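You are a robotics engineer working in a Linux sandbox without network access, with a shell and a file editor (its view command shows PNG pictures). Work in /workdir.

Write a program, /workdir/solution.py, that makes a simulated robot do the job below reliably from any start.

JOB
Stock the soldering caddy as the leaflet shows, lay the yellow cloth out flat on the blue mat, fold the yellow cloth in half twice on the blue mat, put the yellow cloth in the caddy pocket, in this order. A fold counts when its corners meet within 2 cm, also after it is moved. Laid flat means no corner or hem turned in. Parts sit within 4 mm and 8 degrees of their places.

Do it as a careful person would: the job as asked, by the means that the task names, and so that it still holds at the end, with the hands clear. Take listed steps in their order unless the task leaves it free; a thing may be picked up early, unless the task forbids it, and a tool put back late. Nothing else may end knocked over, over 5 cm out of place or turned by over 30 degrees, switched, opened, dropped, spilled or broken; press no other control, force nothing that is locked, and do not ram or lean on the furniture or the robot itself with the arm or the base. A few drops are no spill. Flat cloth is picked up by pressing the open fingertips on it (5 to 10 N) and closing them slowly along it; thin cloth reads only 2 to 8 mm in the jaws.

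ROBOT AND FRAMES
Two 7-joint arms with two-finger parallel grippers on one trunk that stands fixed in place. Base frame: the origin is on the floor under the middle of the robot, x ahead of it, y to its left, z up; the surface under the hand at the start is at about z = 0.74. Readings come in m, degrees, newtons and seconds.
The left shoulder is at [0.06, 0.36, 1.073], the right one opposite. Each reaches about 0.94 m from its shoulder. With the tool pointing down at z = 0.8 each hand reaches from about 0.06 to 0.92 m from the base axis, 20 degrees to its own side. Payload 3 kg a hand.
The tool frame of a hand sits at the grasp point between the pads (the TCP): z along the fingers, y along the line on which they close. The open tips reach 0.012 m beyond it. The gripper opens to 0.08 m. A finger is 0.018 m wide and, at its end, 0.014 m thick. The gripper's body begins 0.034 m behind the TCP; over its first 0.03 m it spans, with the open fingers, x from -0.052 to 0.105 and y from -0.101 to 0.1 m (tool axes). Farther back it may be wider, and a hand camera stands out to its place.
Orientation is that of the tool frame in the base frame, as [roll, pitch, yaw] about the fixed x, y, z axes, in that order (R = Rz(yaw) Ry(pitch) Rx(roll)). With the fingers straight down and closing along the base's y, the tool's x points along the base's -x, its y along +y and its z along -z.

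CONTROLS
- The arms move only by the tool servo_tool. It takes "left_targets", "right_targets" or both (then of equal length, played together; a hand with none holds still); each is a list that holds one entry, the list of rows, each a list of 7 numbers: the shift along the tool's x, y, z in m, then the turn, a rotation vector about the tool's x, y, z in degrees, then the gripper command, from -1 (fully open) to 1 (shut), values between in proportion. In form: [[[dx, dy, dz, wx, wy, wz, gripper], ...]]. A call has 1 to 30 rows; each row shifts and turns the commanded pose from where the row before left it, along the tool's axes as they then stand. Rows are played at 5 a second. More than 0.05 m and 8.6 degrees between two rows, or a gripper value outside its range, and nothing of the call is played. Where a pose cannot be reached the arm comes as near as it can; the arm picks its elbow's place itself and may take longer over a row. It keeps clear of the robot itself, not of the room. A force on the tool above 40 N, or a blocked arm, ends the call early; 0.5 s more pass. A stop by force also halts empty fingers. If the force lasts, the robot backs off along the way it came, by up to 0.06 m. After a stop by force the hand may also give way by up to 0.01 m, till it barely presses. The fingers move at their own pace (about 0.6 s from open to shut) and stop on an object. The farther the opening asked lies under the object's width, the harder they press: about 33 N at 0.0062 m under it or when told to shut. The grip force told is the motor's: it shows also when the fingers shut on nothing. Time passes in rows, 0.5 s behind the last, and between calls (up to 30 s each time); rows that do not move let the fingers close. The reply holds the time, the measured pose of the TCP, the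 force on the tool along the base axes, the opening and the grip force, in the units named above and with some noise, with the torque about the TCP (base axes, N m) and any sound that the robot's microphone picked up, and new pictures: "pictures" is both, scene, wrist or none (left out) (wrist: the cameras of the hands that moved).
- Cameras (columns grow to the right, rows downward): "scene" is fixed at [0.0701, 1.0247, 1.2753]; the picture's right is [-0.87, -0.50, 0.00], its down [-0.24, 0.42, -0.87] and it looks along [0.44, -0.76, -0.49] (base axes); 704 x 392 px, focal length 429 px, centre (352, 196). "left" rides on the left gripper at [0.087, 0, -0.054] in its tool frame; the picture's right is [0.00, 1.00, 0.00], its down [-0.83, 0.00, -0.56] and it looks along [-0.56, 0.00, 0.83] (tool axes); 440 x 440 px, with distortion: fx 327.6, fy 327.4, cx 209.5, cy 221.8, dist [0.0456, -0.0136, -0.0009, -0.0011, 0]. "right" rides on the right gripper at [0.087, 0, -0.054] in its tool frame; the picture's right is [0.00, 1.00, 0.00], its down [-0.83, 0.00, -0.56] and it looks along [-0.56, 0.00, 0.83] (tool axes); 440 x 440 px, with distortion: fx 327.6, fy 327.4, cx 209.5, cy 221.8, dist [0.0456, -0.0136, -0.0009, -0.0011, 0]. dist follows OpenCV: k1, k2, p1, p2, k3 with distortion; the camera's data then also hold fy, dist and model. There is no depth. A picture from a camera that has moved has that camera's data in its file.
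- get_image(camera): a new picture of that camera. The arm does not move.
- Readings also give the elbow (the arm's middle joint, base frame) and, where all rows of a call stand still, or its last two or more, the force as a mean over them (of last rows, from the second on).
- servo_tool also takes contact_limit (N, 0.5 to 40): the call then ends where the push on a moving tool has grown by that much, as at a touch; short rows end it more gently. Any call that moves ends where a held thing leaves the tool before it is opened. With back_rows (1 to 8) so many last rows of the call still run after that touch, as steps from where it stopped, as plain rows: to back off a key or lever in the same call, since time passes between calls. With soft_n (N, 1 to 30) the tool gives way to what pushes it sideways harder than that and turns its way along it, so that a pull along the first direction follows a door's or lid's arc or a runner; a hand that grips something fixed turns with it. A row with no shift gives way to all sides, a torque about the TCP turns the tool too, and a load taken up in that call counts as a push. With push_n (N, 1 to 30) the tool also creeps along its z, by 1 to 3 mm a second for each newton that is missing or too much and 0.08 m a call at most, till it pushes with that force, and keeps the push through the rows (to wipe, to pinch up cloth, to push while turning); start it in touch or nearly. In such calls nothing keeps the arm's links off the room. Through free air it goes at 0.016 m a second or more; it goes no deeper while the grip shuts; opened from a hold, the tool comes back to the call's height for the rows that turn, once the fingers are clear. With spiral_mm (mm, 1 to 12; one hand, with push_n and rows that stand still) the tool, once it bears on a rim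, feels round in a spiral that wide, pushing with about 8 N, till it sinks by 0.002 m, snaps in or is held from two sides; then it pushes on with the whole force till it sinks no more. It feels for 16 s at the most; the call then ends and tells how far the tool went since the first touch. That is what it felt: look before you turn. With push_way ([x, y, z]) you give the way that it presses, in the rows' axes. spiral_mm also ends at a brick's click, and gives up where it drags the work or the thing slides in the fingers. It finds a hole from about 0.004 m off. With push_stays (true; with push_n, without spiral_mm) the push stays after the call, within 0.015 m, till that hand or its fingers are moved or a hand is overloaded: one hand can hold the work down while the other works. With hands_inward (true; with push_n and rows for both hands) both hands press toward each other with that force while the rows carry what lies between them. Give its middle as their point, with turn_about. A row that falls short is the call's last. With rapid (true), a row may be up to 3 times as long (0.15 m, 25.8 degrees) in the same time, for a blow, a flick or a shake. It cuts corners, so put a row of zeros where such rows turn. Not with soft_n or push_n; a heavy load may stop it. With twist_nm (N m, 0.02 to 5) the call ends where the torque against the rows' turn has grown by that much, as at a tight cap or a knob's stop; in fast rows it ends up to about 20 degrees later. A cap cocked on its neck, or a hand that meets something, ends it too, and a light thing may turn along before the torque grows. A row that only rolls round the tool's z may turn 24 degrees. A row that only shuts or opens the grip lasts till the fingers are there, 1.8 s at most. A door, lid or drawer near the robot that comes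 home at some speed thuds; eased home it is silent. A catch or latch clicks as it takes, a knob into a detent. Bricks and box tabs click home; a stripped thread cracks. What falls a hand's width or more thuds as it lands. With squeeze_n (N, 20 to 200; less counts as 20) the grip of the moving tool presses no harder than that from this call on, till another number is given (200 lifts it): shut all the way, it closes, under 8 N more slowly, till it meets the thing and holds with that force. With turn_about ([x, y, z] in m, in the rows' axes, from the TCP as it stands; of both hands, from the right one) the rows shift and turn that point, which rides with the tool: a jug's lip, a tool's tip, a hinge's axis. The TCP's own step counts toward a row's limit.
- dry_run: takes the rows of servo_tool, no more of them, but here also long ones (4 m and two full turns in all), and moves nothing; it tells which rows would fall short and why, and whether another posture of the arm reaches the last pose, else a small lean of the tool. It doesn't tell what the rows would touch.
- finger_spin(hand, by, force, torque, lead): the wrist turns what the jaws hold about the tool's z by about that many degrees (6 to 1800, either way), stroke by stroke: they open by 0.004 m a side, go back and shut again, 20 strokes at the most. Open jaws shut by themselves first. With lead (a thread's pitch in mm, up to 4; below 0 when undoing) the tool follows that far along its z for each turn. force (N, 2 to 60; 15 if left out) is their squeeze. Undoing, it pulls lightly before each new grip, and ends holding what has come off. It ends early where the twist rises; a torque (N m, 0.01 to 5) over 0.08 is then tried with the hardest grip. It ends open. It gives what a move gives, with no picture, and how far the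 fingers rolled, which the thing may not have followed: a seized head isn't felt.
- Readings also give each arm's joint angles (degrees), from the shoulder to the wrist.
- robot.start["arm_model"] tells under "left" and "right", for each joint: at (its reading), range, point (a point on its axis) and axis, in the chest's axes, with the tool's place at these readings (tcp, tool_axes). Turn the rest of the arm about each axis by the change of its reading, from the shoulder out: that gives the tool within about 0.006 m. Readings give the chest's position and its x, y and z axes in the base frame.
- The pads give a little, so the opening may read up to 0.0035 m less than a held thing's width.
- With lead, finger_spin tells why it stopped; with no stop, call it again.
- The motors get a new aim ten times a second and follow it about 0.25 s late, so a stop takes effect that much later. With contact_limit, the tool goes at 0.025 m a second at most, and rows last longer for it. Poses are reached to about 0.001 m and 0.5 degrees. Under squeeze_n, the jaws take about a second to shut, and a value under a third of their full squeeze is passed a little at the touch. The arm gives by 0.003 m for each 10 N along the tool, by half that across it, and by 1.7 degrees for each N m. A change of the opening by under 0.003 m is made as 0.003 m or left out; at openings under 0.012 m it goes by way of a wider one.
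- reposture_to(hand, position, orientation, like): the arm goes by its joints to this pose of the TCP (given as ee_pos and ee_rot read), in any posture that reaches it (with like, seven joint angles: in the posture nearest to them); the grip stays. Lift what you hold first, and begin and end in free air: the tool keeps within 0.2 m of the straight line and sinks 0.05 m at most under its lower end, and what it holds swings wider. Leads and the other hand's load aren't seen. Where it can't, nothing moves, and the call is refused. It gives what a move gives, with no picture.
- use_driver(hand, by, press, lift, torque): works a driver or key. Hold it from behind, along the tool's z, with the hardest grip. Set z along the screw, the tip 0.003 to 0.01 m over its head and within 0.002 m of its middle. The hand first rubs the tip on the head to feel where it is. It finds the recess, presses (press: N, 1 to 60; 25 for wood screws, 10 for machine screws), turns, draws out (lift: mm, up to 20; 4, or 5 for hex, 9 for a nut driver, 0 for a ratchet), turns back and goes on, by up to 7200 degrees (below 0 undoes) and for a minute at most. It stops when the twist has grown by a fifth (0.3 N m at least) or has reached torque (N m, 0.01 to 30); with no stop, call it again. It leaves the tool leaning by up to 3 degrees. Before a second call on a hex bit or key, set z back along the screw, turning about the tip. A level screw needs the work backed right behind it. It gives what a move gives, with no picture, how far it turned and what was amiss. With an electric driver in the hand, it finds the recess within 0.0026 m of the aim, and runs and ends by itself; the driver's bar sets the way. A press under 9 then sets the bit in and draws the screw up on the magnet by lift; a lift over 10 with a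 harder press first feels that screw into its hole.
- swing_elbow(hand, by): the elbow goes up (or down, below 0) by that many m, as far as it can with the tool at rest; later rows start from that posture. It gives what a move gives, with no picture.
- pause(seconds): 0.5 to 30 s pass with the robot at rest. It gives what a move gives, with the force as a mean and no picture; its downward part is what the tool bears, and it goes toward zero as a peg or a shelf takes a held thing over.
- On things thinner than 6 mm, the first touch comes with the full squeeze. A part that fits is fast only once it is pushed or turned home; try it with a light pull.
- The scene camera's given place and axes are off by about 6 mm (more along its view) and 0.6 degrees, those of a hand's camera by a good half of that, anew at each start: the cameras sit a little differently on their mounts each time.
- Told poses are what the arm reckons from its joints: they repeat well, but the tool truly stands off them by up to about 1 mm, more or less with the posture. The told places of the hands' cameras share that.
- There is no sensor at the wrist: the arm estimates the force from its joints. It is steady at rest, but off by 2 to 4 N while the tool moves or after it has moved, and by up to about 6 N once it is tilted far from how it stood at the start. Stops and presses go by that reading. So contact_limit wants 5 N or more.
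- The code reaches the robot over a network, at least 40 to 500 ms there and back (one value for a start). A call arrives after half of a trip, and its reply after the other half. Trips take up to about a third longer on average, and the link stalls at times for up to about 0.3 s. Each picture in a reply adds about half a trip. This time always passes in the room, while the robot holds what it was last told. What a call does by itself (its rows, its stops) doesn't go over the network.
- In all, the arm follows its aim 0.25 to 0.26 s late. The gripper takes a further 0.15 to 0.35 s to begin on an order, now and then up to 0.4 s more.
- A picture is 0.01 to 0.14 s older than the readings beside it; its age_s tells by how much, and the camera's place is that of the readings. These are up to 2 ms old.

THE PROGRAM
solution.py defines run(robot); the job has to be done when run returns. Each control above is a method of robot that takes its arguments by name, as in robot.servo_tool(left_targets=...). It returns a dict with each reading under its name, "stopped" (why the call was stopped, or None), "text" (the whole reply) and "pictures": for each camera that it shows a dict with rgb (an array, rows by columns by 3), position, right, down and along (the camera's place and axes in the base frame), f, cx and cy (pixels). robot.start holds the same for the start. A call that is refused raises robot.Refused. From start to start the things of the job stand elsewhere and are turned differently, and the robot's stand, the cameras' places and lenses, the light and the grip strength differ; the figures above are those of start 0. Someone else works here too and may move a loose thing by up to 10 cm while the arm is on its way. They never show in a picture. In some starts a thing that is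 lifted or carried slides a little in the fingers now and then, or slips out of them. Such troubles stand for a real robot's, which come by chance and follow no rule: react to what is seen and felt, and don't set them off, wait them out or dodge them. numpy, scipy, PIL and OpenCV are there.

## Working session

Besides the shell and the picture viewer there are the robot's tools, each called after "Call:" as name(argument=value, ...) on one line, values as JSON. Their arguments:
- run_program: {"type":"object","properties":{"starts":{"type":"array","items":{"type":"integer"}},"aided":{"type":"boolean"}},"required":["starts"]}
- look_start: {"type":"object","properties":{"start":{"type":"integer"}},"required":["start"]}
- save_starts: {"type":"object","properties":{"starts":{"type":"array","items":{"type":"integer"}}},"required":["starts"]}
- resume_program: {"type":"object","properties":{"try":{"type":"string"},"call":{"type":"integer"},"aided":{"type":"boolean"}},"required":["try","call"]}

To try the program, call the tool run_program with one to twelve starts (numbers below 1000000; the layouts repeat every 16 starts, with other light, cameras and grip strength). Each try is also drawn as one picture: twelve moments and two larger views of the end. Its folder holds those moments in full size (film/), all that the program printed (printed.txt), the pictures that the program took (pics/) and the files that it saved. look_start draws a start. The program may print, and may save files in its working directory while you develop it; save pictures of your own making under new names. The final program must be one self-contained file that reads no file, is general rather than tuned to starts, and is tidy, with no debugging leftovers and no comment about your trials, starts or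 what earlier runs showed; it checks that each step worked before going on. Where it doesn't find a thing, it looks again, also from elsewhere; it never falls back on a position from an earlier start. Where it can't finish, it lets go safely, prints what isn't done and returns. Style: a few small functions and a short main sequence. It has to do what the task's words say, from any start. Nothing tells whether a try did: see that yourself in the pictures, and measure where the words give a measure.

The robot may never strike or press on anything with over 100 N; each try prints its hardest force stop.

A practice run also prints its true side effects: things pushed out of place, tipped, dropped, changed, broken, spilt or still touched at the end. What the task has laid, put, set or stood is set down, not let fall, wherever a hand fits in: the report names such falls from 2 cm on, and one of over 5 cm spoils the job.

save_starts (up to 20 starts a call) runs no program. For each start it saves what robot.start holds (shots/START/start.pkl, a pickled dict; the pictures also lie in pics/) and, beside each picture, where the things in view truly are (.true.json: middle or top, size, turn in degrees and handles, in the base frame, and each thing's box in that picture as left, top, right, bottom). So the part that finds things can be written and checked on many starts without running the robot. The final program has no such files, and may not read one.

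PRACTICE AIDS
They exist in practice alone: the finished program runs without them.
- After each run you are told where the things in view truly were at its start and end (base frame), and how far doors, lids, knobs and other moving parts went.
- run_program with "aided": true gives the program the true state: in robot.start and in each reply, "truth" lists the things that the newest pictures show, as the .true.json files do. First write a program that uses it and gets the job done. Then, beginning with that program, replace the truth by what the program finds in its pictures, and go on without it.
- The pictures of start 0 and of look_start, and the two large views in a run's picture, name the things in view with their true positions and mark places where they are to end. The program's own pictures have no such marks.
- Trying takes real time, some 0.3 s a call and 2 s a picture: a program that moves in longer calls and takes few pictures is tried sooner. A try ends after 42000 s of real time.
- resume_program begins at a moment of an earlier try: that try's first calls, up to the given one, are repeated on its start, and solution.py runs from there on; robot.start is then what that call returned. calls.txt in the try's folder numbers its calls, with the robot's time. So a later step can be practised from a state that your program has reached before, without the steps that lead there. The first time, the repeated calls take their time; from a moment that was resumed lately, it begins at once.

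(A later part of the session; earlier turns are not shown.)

Call:
run_program(starts=[0,2,8,19,22,28,37,39,42,49,59,61], aided=true)

```text
start 0: the program ran to its end; ended at 191 s after 93 calls; force stops 3, the hardest at 62 N; side effects: none; picture: runs/010_start0/film.png
truly, at the start (base frame, m): cleaner bottle middle [0.698, 0.386, 0.796], turned -94.0 degrees; flux bottle middle [0.765, 0.28, 0.78], turned 42.0 degrees; solder paste jar middle [0.619, 0.386, 0.772], turned -90.0 degrees; solder tube middle [0.535, 0.329, 0.789], turned -87.0 degrees; tip tinner pot middle [0.555, 0.386, 0.767], turned -90.0 degrees; solder mask bottle middle [0.407, 0.283, 0.752], turned 90.0 degrees; swab box middle [0.486, 0.417, 0.788], turned 84.0 degrees; braid box middle [0.491, 0.32, 0.776], turned -90.0 degrees; yellow cloth middle [0.544, -0.3, 0.756], its own corners [[0.636, -0.247, 0.742], [0.602, -0.327, 0.741], [0.504, -0.332, 0.741], [0.467, -0.223, 0.741]], 32% lying open; blue mat top [0.795, 0.095, 0.74], turned 90.0 degrees; caddy pocket top [0.585, 0.041, 0.754], turned -90.0 degrees; soldering caddy middle [0.585, 0.104, 0.761], turned -90.0 degrees; caddy board middle [0.585, 0.17, 0.75], turned -90.0 degrees; caddy leaflet middle [0.909, -0.014, 0.873], turned -92.0 degrees
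truly, at the end (base frame, m): cleaner bottle middle [0.698, 0.386, 0.796], turned -94.0 degrees; flux bottle middle [0.765, 0.28, 0.78], turned 42.0 degrees; solder paste jar middle [0.619, 0.386, 0.772], turned -90.0 degrees; solder tube middle [0.535, 0.329, 0.789], turned -87.0 degrees; tip tinner pot middle [0.555, 0.386, 0.767], turned -90.0 degrees; solder mask bottle middle [0.407, 0.283, 0.752], turned 90.0 degrees; swab box middle [0.486, 0.417, 0.788], turned 84.0 degrees; braid box middle [0.491, 0.32, 0.776], turned -90.0 degrees; yellow cloth middle [0.587, -0.296, 0.749], its own corners [[0.739, -0.409, 0.765], [0.57, -0.2, 0.751], [0.467, -0.179, 0.741], [0.515, -0.288, 0.743]], 43% lying open; blue mat top [0.795, 0.095, 0.74], turned 90.0 degrees; caddy pocket top [0.585, 0.041, 0.754], turned -90.0 degrees; servo box middle [0.685, -0.61, 0.757], turned -87.0 degrees; soldering caddy middle [0.585, 0.104, 0.761], turned -90.0 degrees; caddy board middle [0.585, 0.17, 0.75], turned -90.0 degrees; logger box middle [0.525, -0.61, 0.76], turned -87.0 degrees; screen box middle [0.745, -0.78, 0.755], turned -87.0 degrees
truly, parts that move: brown carton left top flap turns from 90 (shut) to 0 (open) degrees: 0 at the start, 0 to 0 on the way, 0 at the end; brown carton left wall turns from 90 (shut) to 0 (open) degrees: 2 at the start, 2 to 2 on the way, 2 at the end; brown carton left bottom flap turns from 90 (shut) to 0 (open) degrees: 0 at the start, 0 to 0 on the way, 0 at the end; brown carton front bottom flap turns from 90 (shut) to 0 (open) degrees: 0 at the start, 0 to 0 on the way, 0 at the end

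start 2: the program ran to its end; ended at 191 s after 77 calls; force stops 0; side effects: none; picture: runs/010_start2/film.png
truly, at the start (base frame, m): cleaner bottle middle [0.662, 0.561, 0.796], turned 57.0 degrees; flux bottle middle [0.697, 0.436, 0.78], turned -138.0 degrees; solder paste jar middle [0.571, 0.524, 0.772], turned -102.0 degrees; solder tube middle [0.462, 0.589, 0.779], turned 14.0 degrees; tip tinner pot middle [0.505, 0.536, 0.767], turned -90.0 degrees; solder mask bottle middle [0.591, 0.586, 0.776], turned 178.0 degrees; swab box middle [0.417, 0.637, 0.752], turned 169.0 degrees; braid box middle [0.359, 0.456, 0.749], turned 122.0 degrees; yellow cloth middle [0.565, -0.078, 0.758], its own corners [[0.669, -0.064, 0.745], [0.614, -0.122, 0.741], [0.529, -0.1, 0.741], [0.509, 0.001, 0.741]], 29% lying open; blue mat top [0.745, 0.245, 0.74], turned 90.0 degrees; caddy pocket top [0.535, 0.191, 0.754], turned -90.0 degrees; soldering caddy middle [0.535, 0.254, 0.761], turned -90.0 degrees; caddy board middle [0.535, 0.32, 0.75], turned -90.0 degrees; caddy leaflet middle [0.862, 0.332, 0.873], turned -91.0 degrees
truly, at the end (base frame, m): cleaner bottle middle [0.662, 0.561, 0.796], turned 57.0 degrees; flux bottle middle [0.697, 0.436, 0.78], turned -138.0 degrees; solder paste jar middle [0.571, 0.524, 0.772], turned -102.0 degrees; solder tube middle [0.462, 0.589, 0.779], turned 14.0 degrees; tip tinner pot middle [0.505, 0.536, 0.767], turned -90.0 degrees; solder mask bottle middle [0.591, 0.586, 0.776], turned 178.0 degrees; swab box middle [0.417, 0.637, 0.752], turned 169.0 degrees; braid box middle [0.359, 0.456, 0.749], turned 122.0 degrees; yellow cloth middle [0.545, -0.127, 0.751], its own corners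 [[0.476, -0.172, 0.745], [0.436, 0.02, 0.758], [0.537, -0.072, 0.755], [0.666, -0.251, 0.741]], 49% lying open; blue mat top [0.745, 0.245, 0.74], turned 90.0 degrees; caddy pocket top [0.535, 0.191, 0.754], turned -90.0 degrees; servo box middle [0.635, -0.46, 0.757], turned -87.0 degrees; soldering caddy middle [0.535, 0.254, 0.761], turned -90.0 degrees; caddy board middle [0.535, 0.32, 0.75], turned -90.0 degrees; logger box middle [0.475, -0.46, 0.76], turned -87.0 degrees; screen box middle [0.695, -0.63, 0.755], turned -87.0 degrees
truly, parts that move: brown carton left top flap turns from 90 (shut) to 0 (open) degrees: 0 at the start, 0 to 0 on the way, 0 at the end; brown carton left wall turns from 90 (shut) to 0 (open) degrees: 2 at the start, 2 to 2 on the way, 2 at the end; brown carton left bottom flap turns from 90 (shut) to 0 (open) degrees: 0 at the start, 0 to 0 on the way, 0 at the end

start 8: the program ran to its end; ended at 200 s after 96 calls; force stops 1, the hardest at 49 N; side effects: none; picture: runs/010_start8/film.png
truly, at the start (base frame, m): cleaner bottle middle [0.539, 0.45, 0.796], turned 8.0 degrees; flux bottle middle [0.589, 0.323, 0.78], turned 11.0 degrees; solder paste jar middle [0.375, 0.45, 0.772], turned 70.0 degrees; solder tube middle [0.449, 0.485, 0.779], turned -25.0 degrees; tip tinner pot middle [0.49, 0.373, 0.767], turned -20.0 degrees; solder mask bottle middle [0.256, 0.371, 0.752], turned -89.0 degrees; swab box middle [0.391, 0.367, 0.788], turned 5.0 degrees; braid box middle [0.262, 0.426, 0.749], turned 95.0 degrees; yellow cloth middle [0.496, -0.202, 0.757], its own corners [[0.587, -0.156, 0.749], [0.549, -0.227, 0.741], [0.441, -0.249, 0.741], [0.394, -0.144, 0.741]], 25% lying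 open; blue mat top [0.645, 0.145, 0.74], turned 90.0 degrees; caddy pocket top [0.435, 0.091, 0.754], turned -90.0 degrees; soldering caddy middle [0.435, 0.154, 0.761], turned -90.0 degrees; caddy board middle [0.435, 0.22, 0.75], turned -90.0 degrees; caddy leaflet middle [0.751, 0.06, 0.873], turned -98.0 degrees
truly, at the end (base frame, m): cleaner bottle middle [0.539, 0.45, 0.796], turned 8.0 degrees; flux bottle middle [0.589, 0.323, 0.78], turned 11.0 degrees; solder paste jar middle [0.375, 0.45, 0.772], turned 70.0 degrees; solder tube middle [0.449, 0.485, 0.779], turned -25.0 degrees; tip tinner pot middle [0.49, 0.373, 0.767], turned -20.0 degrees; solder mask bottle middle [0.256, 0.371, 0.752], turned -89.0 degrees; swab box middle [0.391, 0.367, 0.788], turned 5.0 degrees; braid box middle [0.262, 0.426, 0.749], turned 95.0 degrees; yellow cloth middle [0.457, -0.241, 0.751], its own corners [[0.306, -0.13, 0.753], [0.446, -0.212, 0.741], [0.553, -0.361, 0.765], [0.365, -0.232, 0.741]], 36% lying open; blue mat top [0.645, 0.145, 0.74], turned 90.0 degrees; caddy pocket top [0.435, 0.091, 0.754], turned -90.0 degrees; servo box middle [0.535, -0.56, 0.757], turned -87.0 degrees; soldering caddy middle [0.435, 0.154, 0.761], turned -90.0 degrees; caddy board middle [0.435, 0.22, 0.75], turned -90.0 degrees; logger box middle [0.375, -0.56, 0.76], turned -87.0 degrees; screen box middle [0.595, -0.73, 0.755], turned -87.0 degrees
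truly, parts that move: brown carton left top flap turns from 90 (shut) to 0 (open) degrees: 0 at the start, 0 to 0 on the way, 0 at the end; brown carton left wall turns from 90 (shut) to 0 (open) degrees: 2 at the start, 2 to 2 on the way, 2 at the end

start 19: the program ran to its end; ended at 178 s after 82 calls; force stops 0; side effects: none; picture: runs/010_start19/film.png
truly, at the start (base frame, m): cleaner bottle middle [0.581, 0.386, 0.796], turned -90.0 degrees; flux bottle middle [0.676, 0.287, 0.754], turned 89.0 degrees; solder paste jar middle [0.514, 0.46, 0.757], turned 4.0 degrees; solder tube middle [0.579, 0.439, 0.779], turned 136.0 degrees; tip tinner pot middle [0.454, 0.431, 0.764], turned -66.0 degrees; solder mask bottle middle [0.436, 0.347, 0.786], turned -58.0 degrees; swab box middle [0.502, 0.327, 0.788], turned 70.0 degrees; braid box middle [0.372, 0.38, 0.776], turned -116.0 degrees; yellow cloth middle [0.447, -0.254, 0.762], its own corners [[0.544, -0.235, 0.741], [0.485, -0.3, 0.741], [0.408, -0.291, 0.741], [0.458, -0.149, 0.76]], 22% lying open; blue mat top [0.695, 0.095, 0.74], turned 90.0 degrees; caddy pocket top [0.485, 0.041, 0.754], turned -90.0 degrees; caddy leaflet middle [0.793, -0.002, 0.873], turned -83.0 degrees; soldering caddy middle [0.485, 0.104, 0.761], turned -90.0 degrees; caddy board middle [0.485, 0.17, 0.75], turned -90.0 degrees
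truly, at the end (base frame, m): cleaner bottle middle [0.581, 0.386, 0.796], turned -90.0 degrees; flux bottle middle [0.676, 0.287, 0.754], turned 89.0 degrees; solder paste jar middle [0.514, 0.46, 0.757], turned 4.0 degrees; solder tube middle [0.579, 0.439, 0.779], turned 136.0 degrees; tip tinner pot middle [0.454, 0.431, 0.764], turned -66.0 degrees; solder mask bottle middle [0.436, 0.347, 0.786], turned -58.0 degrees; swab box middle [0.502, 0.327, 0.788], turned 70.0 degrees; braid box middle [0.372, 0.38, 0.776], turned -116.0 degrees; yellow cloth middle [0.361, -0.31, 0.751], its own corners [[0.43, -0.341, 0.741], [0.316, -0.368, 0.741], [0.303, -0.187, 0.756], [0.395, -0.181, 0.748]], 34% lying open; blue mat top [0.695, 0.095, 0.74], turned 90.0 degrees; caddy pocket top [0.485, 0.041, 0.754], turned -90.0 degrees; logger box middle [0.425, -0.61, 0.76], turned -87.0 degrees; servo box middle [0.585, -0.61, 0.757], turned -87.0 degrees
truly, parts that move: brown carton left top flap turns from 90 (shut) to 0 (open) degrees: 0 at the start, 0 to 0 on the way, 0 at the end; brown carton left wall turns from 90 (shut) to 0 (open) degrees: 2 at the start, 2 to 2 on the way, 2 at the end; brown carton left bottom flap turns from 90 (shut) to 0 (open) degrees: 0 at the start, 0 to 0 on the way, 0 at the end

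start 22: the program ran to its end; ended at 172 s after 62 calls; force stops 2, the hardest at 52 N; side effects: none; picture: runs/010_start22/film.png
truly, at the start (base frame, m): cleaner bottle middle [0.718, 0.423, 0.76], turned -42.0 degrees; flux bottle middle [0.688, 0.24, 0.78], turned 131.0 degrees; solder paste jar middle [0.372, 0.405, 0.757], turned -141.0 degrees; solder tube middle [0.61, 0.346, 0.789], turned 146.0 degrees; tip tinner pot middle [0.572, 0.274, 0.767], turned 154.0 degrees; solder mask bottle middle [0.484, 0.261, 0.786], turned -13.0 degrees; swab box middle [0.529, 0.35, 0.788], turned -70.0 degrees; braid box middle [0.476, 0.35, 0.776], turned -70.0 degrees; yellow cloth middle [0.498, -0.24, 0.76], its own corners [[0.6, -0.233, 0.742], [0.534, -0.287, 0.741], [0.444, -0.23, 0.741], [0.542, -0.165, 0.749]], 24% lying open; blue mat top [0.745, 0.045, 0.74], turned 90.0 degrees; caddy pocket top [0.535, -0.009, 0.754], turned -90.0 degrees; soldering caddy middle [0.535, 0.054, 0.761], turned -90.0 degrees; caddy board middle [0.535, 0.12, 0.75], turned -90.0 degrees
truly, at the end (base frame, m): cleaner bottle middle [0.718, 0.423, 0.76], turned -42.0 degrees; flux bottle middle [0.688, 0.24, 0.78], turned 131.0 degrees; solder paste jar middle [0.372, 0.405, 0.757], turned -141.0 degrees; solder tube middle [0.61, 0.346, 0.789], turned 146.0 degrees; tip tinner pot middle [0.572, 0.274, 0.767], turned 154.0 degrees; solder mask bottle middle [0.484, 0.261, 0.786], turned -13.0 degrees; swab box middle [0.529, 0.35, 0.788], turned -70.0 degrees; braid box middle [0.476, 0.35, 0.776], turned -70.0 degrees; yellow cloth middle [0.57, -0.393, 0.751], its own corners [[0.48, -0.335, 0.751], [0.714, -0.457, 0.753], [0.604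, -0.327, 0.741], [0.477, -0.271, 0.758]], 39% lying open; blue mat top [0.745, 0.045, 0.74], turned 90.0 degrees; caddy pocket top [0.535, -0.009, 0.754], turned -90.0 degrees; servo box middle [0.635, -0.66, 0.757], turned -87.0 degrees; soldering caddy middle [0.535, 0.054, 0.761], turned -90.0 degrees; caddy board middle [0.535, 0.12, 0.75], turned -90.0 degrees; logger box middle [0.475, -0.66, 0.76], turned -87.0 degrees; screen box middle [0.695, -0.83, 0.755], turned -87.0 degrees

start 28: the program ran to its end; ended at 149 s after 71 calls; force stops 1, the hardest at 78 N; side effects: none; picture: runs/010_start28/film.png
truly, at the start (base frame, m): cleaner bottle middle [0.518, 0.394, 0.796], turned 92.0 degrees; flux bottle middle [0.674, 0.236, 0.76], turned 77.0 degrees; solder paste jar middle [0.454, 0.368, 0.772], turned 30.0 degrees; solder tube middle [0.339, 0.251, 0.779], turned -178.0 degrees; tip tinner pot middle [0.448, 0.439, 0.763], turned -122.0 degrees; solder mask bottle middle [0.303, 0.368, 0.752], turned 90.0 degrees; swab box middle [0.357, 0.487, 0.752], turned -13.0 degrees; braid box middle [0.391, 0.32, 0.776], turned -90.0 degrees; yellow cloth middle [0.419, -0.246, 0.758], its own corners [[0.525, -0.221, 0.741], [0.464, -0.294, 0.741], [0.392, -0.264, 0.741], [0.363, -0.153, 0.741]], 29% lying open; blue mat top [0.695, 0.095, 0.74], turned 90.0 degrees; caddy pocket top [0.485, 0.041, 0.754], turned -90.0 degrees; soldering caddy middle [0.485, 0.104, 0.761], turned -90.0 degrees; caddy board middle [0.485, 0.17, 0.75], turned -90.0 degrees; caddy leaflet middle [0.8, 0.062, 0.873], turned -90.0 degrees
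truly, at the end (base frame, m): cleaner bottle middle [0.518, 0.394, 0.796], turned 92.0 degrees; flux bottle middle [0.674, 0.236, 0.76], turned 77.0 degrees; solder paste jar middle [0.454, 0.368, 0.772], turned 30.0 degrees; solder tube middle [0.339, 0.251, 0.779], turned -178.0 degrees; tip tinner pot middle [0.448, 0.439, 0.763], turned -122.0 degrees; solder mask bottle middle [0.303, 0.368, 0.752], turned 90.0 degrees; swab box middle [0.357, 0.487, 0.752], turned -13.0 degrees; braid box middle [0.391, 0.32, 0.776], turned -90.0 degrees; yellow cloth middle [0.501, -0.271, 0.743], its own corners [[0.643, -0.132, 0.741], [0.624, -0.427, 0.743], [0.417, -0.409, 0.742], [0.407, -0.128, 0.742]], 81% lying open; blue mat top [0.695, 0.095, 0.74], turned 90.0 degrees; caddy pocket top [0.485, 0.041, 0.754], turned -90.0 degrees; soldering caddy middle [0.485, 0.104, 0.761], turned -90.0 degrees; caddy board middle [0.485, 0.17, 0.75], turned -90.0 degrees

start 37: the program ran to its end; ended at 168 s after 83 calls; force stops 1, the hardest at 84 N; side effects: none; picture: runs/010_start37/film.png
truly, at the start (base frame, m): cleaner bottle middle [0.585, 0.415, 0.796], turned -73.0 degrees; flux bottle middle [0.634, 0.287, 0.78], turned 59.0 degrees; solder paste jar middle [0.483, 0.384, 0.772], turned -107.0 degrees; solder tube middle [0.386, 0.319, 0.789], turned -96.0 degrees; tip tinner pot middle [0.334, 0.278, 0.763], turned -179.0 degrees; solder mask bottle middle [0.54, 0.324, 0.786], turned -116.0 degrees; swab box middle [0.38, 0.496, 0.761], turned 19.0 degrees; braid box middle [0.356, 0.384, 0.776], turned -178.0 degrees; yellow cloth middle [0.423, -0.243, 0.759], its own corners [[0.526, -0.217, 0.741], [0.47, -0.289, 0.741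], [0.378, -0.267, 0.741], [0.434, -0.158, 0.785]], 27% lying open; blue mat top [0.695, 0.095, 0.74], turned 90.0 degrees; caddy pocket top [0.485, 0.041, 0.754], turned -90.0 degrees; soldering caddy middle [0.485, 0.104, 0.761], turned -90.0 degrees; caddy board middle [0.485, 0.17, 0.75], turned -90.0 degrees; caddy leaflet middle [0.821, 0.151, 0.873], turned -98.0 degrees
truly, at the end (base frame, m): cleaner bottle middle [0.585, 0.415, 0.796], turned -73.0 degrees; flux bottle middle [0.634, 0.287, 0.78], turned 59.0 degrees; solder paste jar middle [0.483, 0.384, 0.772], turned -107.0 degrees; solder tube middle [0.386, 0.319, 0.789], turned -96.0 degrees; tip tinner pot middle [0.334, 0.278, 0.763], turned -179.0 degrees; solder mask bottle middle [0.54, 0.324, 0.786], turned -116.0 degrees; swab box middle [0.38, 0.496, 0.761], turned 19.0 degrees; braid box middle [0.356, 0.384, 0.776], turned -178.0 degrees; yellow cloth middle [0.503, -0.305, 0.745], its own corners [[0.393, -0.409, 0.741], [0.643, -0.381, 0.741], [0.652, -0.188, 0.747], [0.389, -0.175, 0.741]], 70% lying open; blue mat top [0.695, 0.095, 0.74], turned 90.0 degrees; caddy pocket top [0.485, 0.041, 0.754], turned -90.0 degrees; servo box middle [0.585, -0.61, 0.757], turned -87.0 degrees; soldering caddy middle [0.485, 0.104, 0.761], turned -90.0 degrees; caddy board middle [0.485, 0.17, 0.75], turned -90.0 degrees
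truly, parts that move: brown carton left top flap turns from 90 (shut) to 0 (open) degrees: 0 at the start, 0 to 0 on the way, 0 at the end; brown carton left wall turns from 90 (shut) to 0 (open) degrees: 2 at the start, 2 to 2 on the way, 2 at the end

start 39: the program ran to its end; ended at 142 s after 64 calls; force stops 5, the hardest at 78 N; side effects: none; picture: runs/010_start39/film.png
truly, at the start (base frame, m): cleaner bottle middle [0.609, 0.383, 0.796], turned 0.0 degrees; flux bottle middle [0.635, 0.264, 0.78], turned -74.0 degrees; solder paste jar middle [0.462, 0.419, 0.772], turned -36.0 degrees; solder tube middle [0.504, 0.303, 0.789], turned 1.0 degrees; tip tinner pot middle [0.452, 0.328, 0.767], turned -155.0 degrees; solder mask bottle middle [0.297, 0.262, 0.752], turned 92.0 degrees; swab box middle [0.401, 0.405, 0.788], turned 99.0 degrees; braid box middle [0.37, 0.355, 0.776], turned -12.0 degrees; yellow cloth middle [0.539, -0.231, 0.759], its own corners [[0.642, -0.227, 0.755], [0.581, -0.29, 0.741], [0.487, -0.235, 0.741], [0.551, -0.141, 0.741]], 25% lying open; blue mat top [0.695, 0.095, 0.74], turned 90.0 degrees; caddy pocket top [0.485, 0.041, 0.754], turned -90.0 degrees; caddy leaflet middle [0.812, 0.009, 0.873], turned -83.0 degrees; soldering caddy middle [0.485, 0.104, 0.761], turned -90.0 degrees; caddy board middle [0.485, 0.17, 0.75], turned -90.0 degrees
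truly, at the end (base frame, m): cleaner bottle middle [0.609, 0.383, 0.796], turned 0.0 degrees; flux bottle middle [0.635, 0.264, 0.78], turned -74.0 degrees; solder paste jar middle [0.462, 0.419, 0.772], turned -36.0 degrees; solder tube middle [0.504, 0.303, 0.789], turned 1.0 degrees; tip tinner pot middle [0.452, 0.328, 0.767], turned -155.0 degrees; solder mask bottle middle [0.297, 0.262, 0.752], turned 92.0 degrees; swab box middle [0.401, 0.405, 0.788], turned 99.0 degrees; braid box middle [0.37, 0.355, 0.776], turned -12.0 degrees; yellow cloth middle [0.516, -0.344, 0.749], its own corners [[0.369, -0.232, 0.746], [0.456, -0.327, 0.754], [0.693, -0.409, 0.747], [0.513, -0.243, 0.748]], 41% lying open; blue mat top [0.695, 0.095, 0.74], turned 90.0 degrees; caddy pocket top [0.485, 0.041, 0.754], turned -90.0 degrees; soldering caddy middle [0.485, 0.104, 0.761], turned -90.0 degrees; caddy board middle [0.485, 0.17, 0.75], turned -90.0 degrees; carton leaflet middle [0.894, -0.75, 0.873], turned -90.0 degrees

start 42: the program ran to its end; ended at 155 s after 74 calls; force stops 1, the hardest at 68 N; side effects: none; picture: runs/010_start42/film.png
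truly, at the start (base frame, m): cleaner bottle middle [0.579, 0.349, 0.796], turned -91.0 degrees; flux bottle middle [0.681, 0.302, 0.754], turned -89.0 degrees; solder paste jar middle [0.512, 0.286, 0.772], turned -163.0 degrees; solder tube middle [0.526, 0.421, 0.75], turned 0.0 degrees; tip tinner pot middle [0.332, 0.237, 0.763], turned 77.0 degrees; solder mask bottle middle [0.303, 0.314, 0.752], turned -90.0 degrees; swab box middle [0.42, 0.268, 0.788], turned -129.0 degrees; braid box middle [0.471, 0.389, 0.766], turned -160.0 degrees; yellow cloth middle [0.463, -0.244, 0.758], its own corners [[0.574, -0.269, 0.743], [0.504, -0.306, 0.741], [0.412, -0.228, 0.741], [0.5, -0.181, 0.761]], 28% lying open; blue mat top [0.695, 0.045, 0.74], turned 90.0 degrees; caddy pocket top [0.485, -0.009, 0.754], turned -90.0 degrees; soldering caddy middle [0.485, 0.054, 0.761], turned -90.0 degrees; caddy board middle [0.485, 0.12, 0.75], turned -90.0 degrees; caddy leaflet middle [0.807, 0.129, 0.873], turned -93.0 degrees
truly, at the end (base frame, m): cleaner bottle middle [0.579, 0.349, 0.796], turned -91.0 degrees; flux bottle middle [0.681, 0.302, 0.754], turned -89.0 degrees; solder paste jar middle [0.512, 0.286, 0.772], turned -163.0 degrees; solder tube middle [0.526, 0.421, 0.75], turned 0.0 degrees; tip tinner pot middle [0.332, 0.237, 0.763], turned 77.0 degrees; solder mask bottle middle [0.303, 0.314, 0.752], turned -90.0 degrees; swab box middle [0.42, 0.268, 0.788], turned -129.0 degrees; braid box middle [0.471, 0.389, 0.766], turned -160.0 degrees; yellow cloth middle [0.432, -0.349, 0.749], its own corners [[0.513, -0.268, 0.741], [0.446, -0.19, 0.741], [0.521, -0.439, 0.741], [0.448, -0.459, 0.741]], 41% lying open; blue mat top [0.695, 0.045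, 0.74], turned 90.0 degrees; caddy pocket top [0.485, -0.009, 0.754], turned -90.0 degrees; logger box middle [0.425, -0.66, 0.76], turned -87.0 degrees; servo box middle [0.585, -0.66, 0.757], turned -87.0 degrees; soldering caddy middle [0.485, 0.054, 0.761], turned -90.0 degrees; caddy board middle [0.485, 0.12, 0.75], turned -90.0 degrees; brown carton left bottom flap middle [0.385, -0.82, 0.748], turned to 0.0 degrees (shut 90.0, open 0.0)
truly, parts that move: brown carton left top flap turns from 90 (shut) to 0 (open) degrees: 0 at the start, 0 to 0 on the way, 0 at the end; brown carton left wall turns from 90 (shut) to 0 (open) degrees: 2 at the start, 2 to 2 on the way, 2 at the end; brown carton left bottom flap turns from 90 (shut) to 0 (open) degrees: 0 at the start, 0 to 0 on the way, 0 at the end

start 49: the program ran to its end; ended at 226 s after 83 calls; force stops 1, the hardest at 48 N; side effects: none; picture: runs/010_start49/film.png
truly, at the start (base frame, m): cleaner bottle middle [0.62, 0.485, 0.796], turned 93.0 degrees; flux bottle middle [0.615, 0.404, 0.79], turned -68.0 degrees; solder paste jar middle [0.519, 0.408, 0.772], turned -145.0 degrees; solder tube middle [0.556, 0.461, 0.789], turned -54.0 degrees; tip tinner pot middle [0.533, 0.529, 0.765], turned -121.0 degrees; solder mask bottle middle [0.408, 0.534, 0.776], turned 127.0 degrees; swab box middle [0.638, 0.538, 0.778], turned 165.0 degrees; braid box middle [0.36, 0.431, 0.749], turned -52.0 degrees; yellow cloth middle [0.592, -0.141, 0.757], its own corners [[0.702, -0.122, 0.744], [0.647, -0.193, 0.741], [0.547, -0.156, 0.741], [0.551, -0.037, 0.741]], 28% lying open; blue mat top [0.745, 0.195, 0.74], turned 90.0 degrees; caddy pocket top [0.535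, 0.141, 0.754], turned -90.0 degrees; soldering caddy middle [0.535, 0.204, 0.761], turned -90.0 degrees; caddy board middle [0.535, 0.27, 0.75], turned -90.0 degrees
truly, at the end (base frame, m): cleaner bottle middle [0.62, 0.485, 0.796], turned 93.0 degrees; flux bottle middle [0.615, 0.404, 0.79], turned -68.0 degrees; solder paste jar middle [0.519, 0.408, 0.772], turned -145.0 degrees; solder tube middle [0.556, 0.461, 0.789], turned -54.0 degrees; tip tinner pot middle [0.533, 0.529, 0.765], turned -121.0 degrees; solder mask bottle middle [0.408, 0.534, 0.776], turned 127.0 degrees; swab box middle [0.638, 0.538, 0.778], turned 165.0 degrees; braid box middle [0.36, 0.431, 0.749], turned -52.0 degrees; yellow cloth middle [0.558, 0.145, 0.764], its own corners [[0.496, 0.079, 0.777], [0.523, 0.069, 0.767], [0.495, 0.088, 0.755], [0.497, 0.113, 0.757]], 26% lying open; blue mat top [0.745, 0.195, 0.74], turned 90.0 degrees; caddy pocket top [0.535, 0.141, 0.754], turned -90.0 degrees; soldering caddy middle [0.535, 0.204, 0.761], turned -90.0 degrees; caddy board middle [0.535, 0.27, 0.75], turned -90.0 degrees; caddy leaflet middle [0.871, 0.162, 0.873], turned -104.0 degrees
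truly, parts that move: brown carton left top flap turns from 90 (shut) to 0 (open) degrees: 0 at the start, 0 to 0 on the way, 0 at the end; brown carton left wall turns from 90 (shut) to 0 (open) degrees: 2 at the start, 2 to 2 on the way, 2 at the end; brown carton left bottom flap turns from 90 (shut) to 0 (open) degrees: 0 at the start, 0 to 0 on the way, 0 at the end; brown carton front bottom flap turns from 90 (shut) to 0 (open) degrees: 0 at the start, 0 to 0 on the way, 0 at the end

start 59: the program ran to its end; ended at 176 s after 76 calls; force stops 2, the hardest at 69 N; side effects: none; picture: runs/010_start59/film.png
truly, at the start (base frame, m): cleaner bottle middle [0.631, 0.436, 0.796], turned -90.0 degrees; flux bottle middle [0.69, 0.359, 0.78], turned -88.0 degrees; solder paste jar middle [0.58, 0.371, 0.772], turned -48.0 degrees; solder tube middle [0.55, 0.483, 0.779], turned 134.0 degrees; tip tinner pot middle [0.501, 0.413, 0.767], turned -70.0 degrees; solder mask bottle middle [0.352, 0.442, 0.752], turned -89.0 degrees; swab box middle [0.447, 0.486, 0.778], turned -11.0 degrees; braid box middle [0.38, 0.337, 0.772], turned 28.0 degrees; yellow cloth middle [0.539, -0.233, 0.762], its own corners [[0.631, -0.21, 0.741], [0.572, -0.283, 0.741], [0.487, -0.229, 0.743], [0.583, -0.169, 0.744]], 20% lying open; blue mat top [0.745, 0.145, 0.74], turned 90.0 degrees; caddy pocket top [0.535, 0.091, 0.754], turned -90.0 degrees; soldering caddy middle [0.535, 0.154, 0.761], turned -90.0 degrees; caddy board middle [0.535, 0.22, 0.75], turned -90.0 degrees; caddy leaflet middle [0.837, 0.224, 0.873], turned -91.0 degrees
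truly, at the end (base frame, m): cleaner bottle middle [0.631, 0.436, 0.796], turned -90.0 degrees; flux bottle middle [0.69, 0.359, 0.78], turned -88.0 degrees; solder paste jar middle [0.58, 0.371, 0.772], turned -48.0 degrees; solder tube middle [0.55, 0.483, 0.779], turned 134.0 degrees; tip tinner pot middle [0.501, 0.413, 0.767], turned -70.0 degrees; solder mask bottle middle [0.352, 0.442, 0.752], turned -89.0 degrees; swab box middle [0.447, 0.486, 0.778], turned -11.0 degrees; braid box middle [0.38, 0.337, 0.772], turned 28.0 degrees; yellow cloth middle [0.347, -0.163, 0.708], its own corners [[0.405, -0.215, 0.757], [0.39, -0.169, 0.745], [0.354, -0.199, 0.665], [0.35, -0.214, 0.544]], 16% lying open; blue mat top [0.745, 0.145, 0.74], turned 90.0 degrees; caddy pocket top [0.535, 0.091, 0.754], turned -90.0 degrees; servo box middle [0.635, -0.56, 0.757], turned -87.0 degrees; soldering caddy middle [0.535, 0.154, 0.761], turned -90.0 degrees; caddy board middle [0.535, 0.22, 0.75], turned -90.0 degrees; caddy leaflet middle [0.837, 0.224, 0.873], turned -91.0 degrees; carton leaflet middle [0.944, -0.7, 0.873], turned -90.0 degrees

start 61: the program ran to its end; ended at 163 s after 89 calls; force stops 1, the hardest at 53 N; side effects: none; picture: runs/010_start61/film.png
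truly, at the start (base frame, m): cleaner bottle middle [0.745, 0.403, 0.76], turned 88.0 degrees; flux bottle middle [0.685, 0.239, 0.78], turned 94.0 degrees; solder paste jar middle [0.537, 0.326, 0.772], turned -156.0 degrees; solder tube middle [0.42, 0.435, 0.779], turned 99.0 degrees; tip tinner pot middle [0.505, 0.386, 0.767], turned -90.0 degrees; solder mask bottle middle [0.614, 0.414, 0.786], turned 162.0 degrees; swab box middle [0.432, 0.38, 0.788], turned -47.0 degrees; braid box middle [0.441, 0.32, 0.776], turned -90.0 degrees; yellow cloth middle [0.567, -0.191, 0.759], its own corners [[0.673, -0.179, 0.741], [0.602, -0.247, 0.741], [0.518, -0.182, 0.741], [0.623, -0.124, 0.755]], 27% lying open; blue mat top [0.745, 0.095, 0.74], turned 90.0 degrees; caddy pocket top [0.535, 0.041, 0.754], turned -90.0 degrees; soldering caddy middle [0.535, 0.104, 0.761], turned -90.0 degrees; caddy board middle [0.535, 0.17, 0.75], turned -90.0 degrees; caddy leaflet middle [0.871, 0.167, 0.873], turned -91.0 degrees
truly, at the end (base frame, m): cleaner bottle middle [0.745, 0.403, 0.76], turned 88.0 degrees; flux bottle middle [0.685, 0.239, 0.78], turned 94.0 degrees; solder paste jar middle [0.537, 0.326, 0.772], turned -156.0 degrees; tip tinner pot middle [0.505, 0.386, 0.767], turned -90.0 degrees; solder mask bottle middle [0.614, 0.414, 0.786], turned 162.0 degrees; yellow cloth middle [0.628, -0.365, 0.749], its own corners [[0.784, -0.384, 0.744], [0.705, -0.358, 0.741], [0.566, -0.205, 0.743], [0.6, -0.307, 0.741]], 37% lying open; blue mat top [0.745, 0.095, 0.74], turned 90.0 degrees; caddy pocket top [0.535, 0.041, 0.754], turned -90.0 degrees; servo box middle [0.635, -0.61, 0.757], turned -87.0 degrees; logger box middle [0.475, -0.61, 0.76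], turned -87.0 degrees; screen box middle [0.695, -0.78, 0.755], turned -87.0 degrees; soldering caddy middle [0.535, 0.104, 0.761], turned -90.0 degrees; brown carton left top flap middle [0.595, -0.77, 0.748], turned to 0.0 degrees (shut 90.0, open 0.0); caddy board middle [0.535, 0.17, 0.75], turned -90.0 degrees; carton leaflet middle [0.944, -0.75, 0.873], turned -90.0 degrees
truly, parts that move: brown carton left top flap turns from 90 (shut) to 0 (open) degrees: 0 at the start, 0 to 0 on the way, 0 at the end
```

```bash
cd /workdir && wc -l src/* exp/* && ls runs | tail -30
```

```text
  187 src/a_core.py
   52 src/b_view.py
   39 src/c_bench.py
   96 src/core0.py
  285 src/e_cloth.py
   34 src/view0.py
   17 exp/dbg.py
   20 exp/e1.py
   32 exp/e2.py
   23 exp/e3.py
   72 exp/e4.py
   22 exp/e5.py
   83 exp/e6.py
    9 exp/e7.py
  971 total
006_start6
006_start8
007_start2
008_start0
008_start13
008_start2
008_start5
008_start7
008_start9
009_start0
009_start17
009_start19
009_start2
009_start23
009_start26
009_start5
009_start6
009_start8
010_start0
010_start19
010_start2
010_start22
010_start28
010_start37
010_start39
010_start42
010_start49
010_start59
010_start61
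010_start8
```

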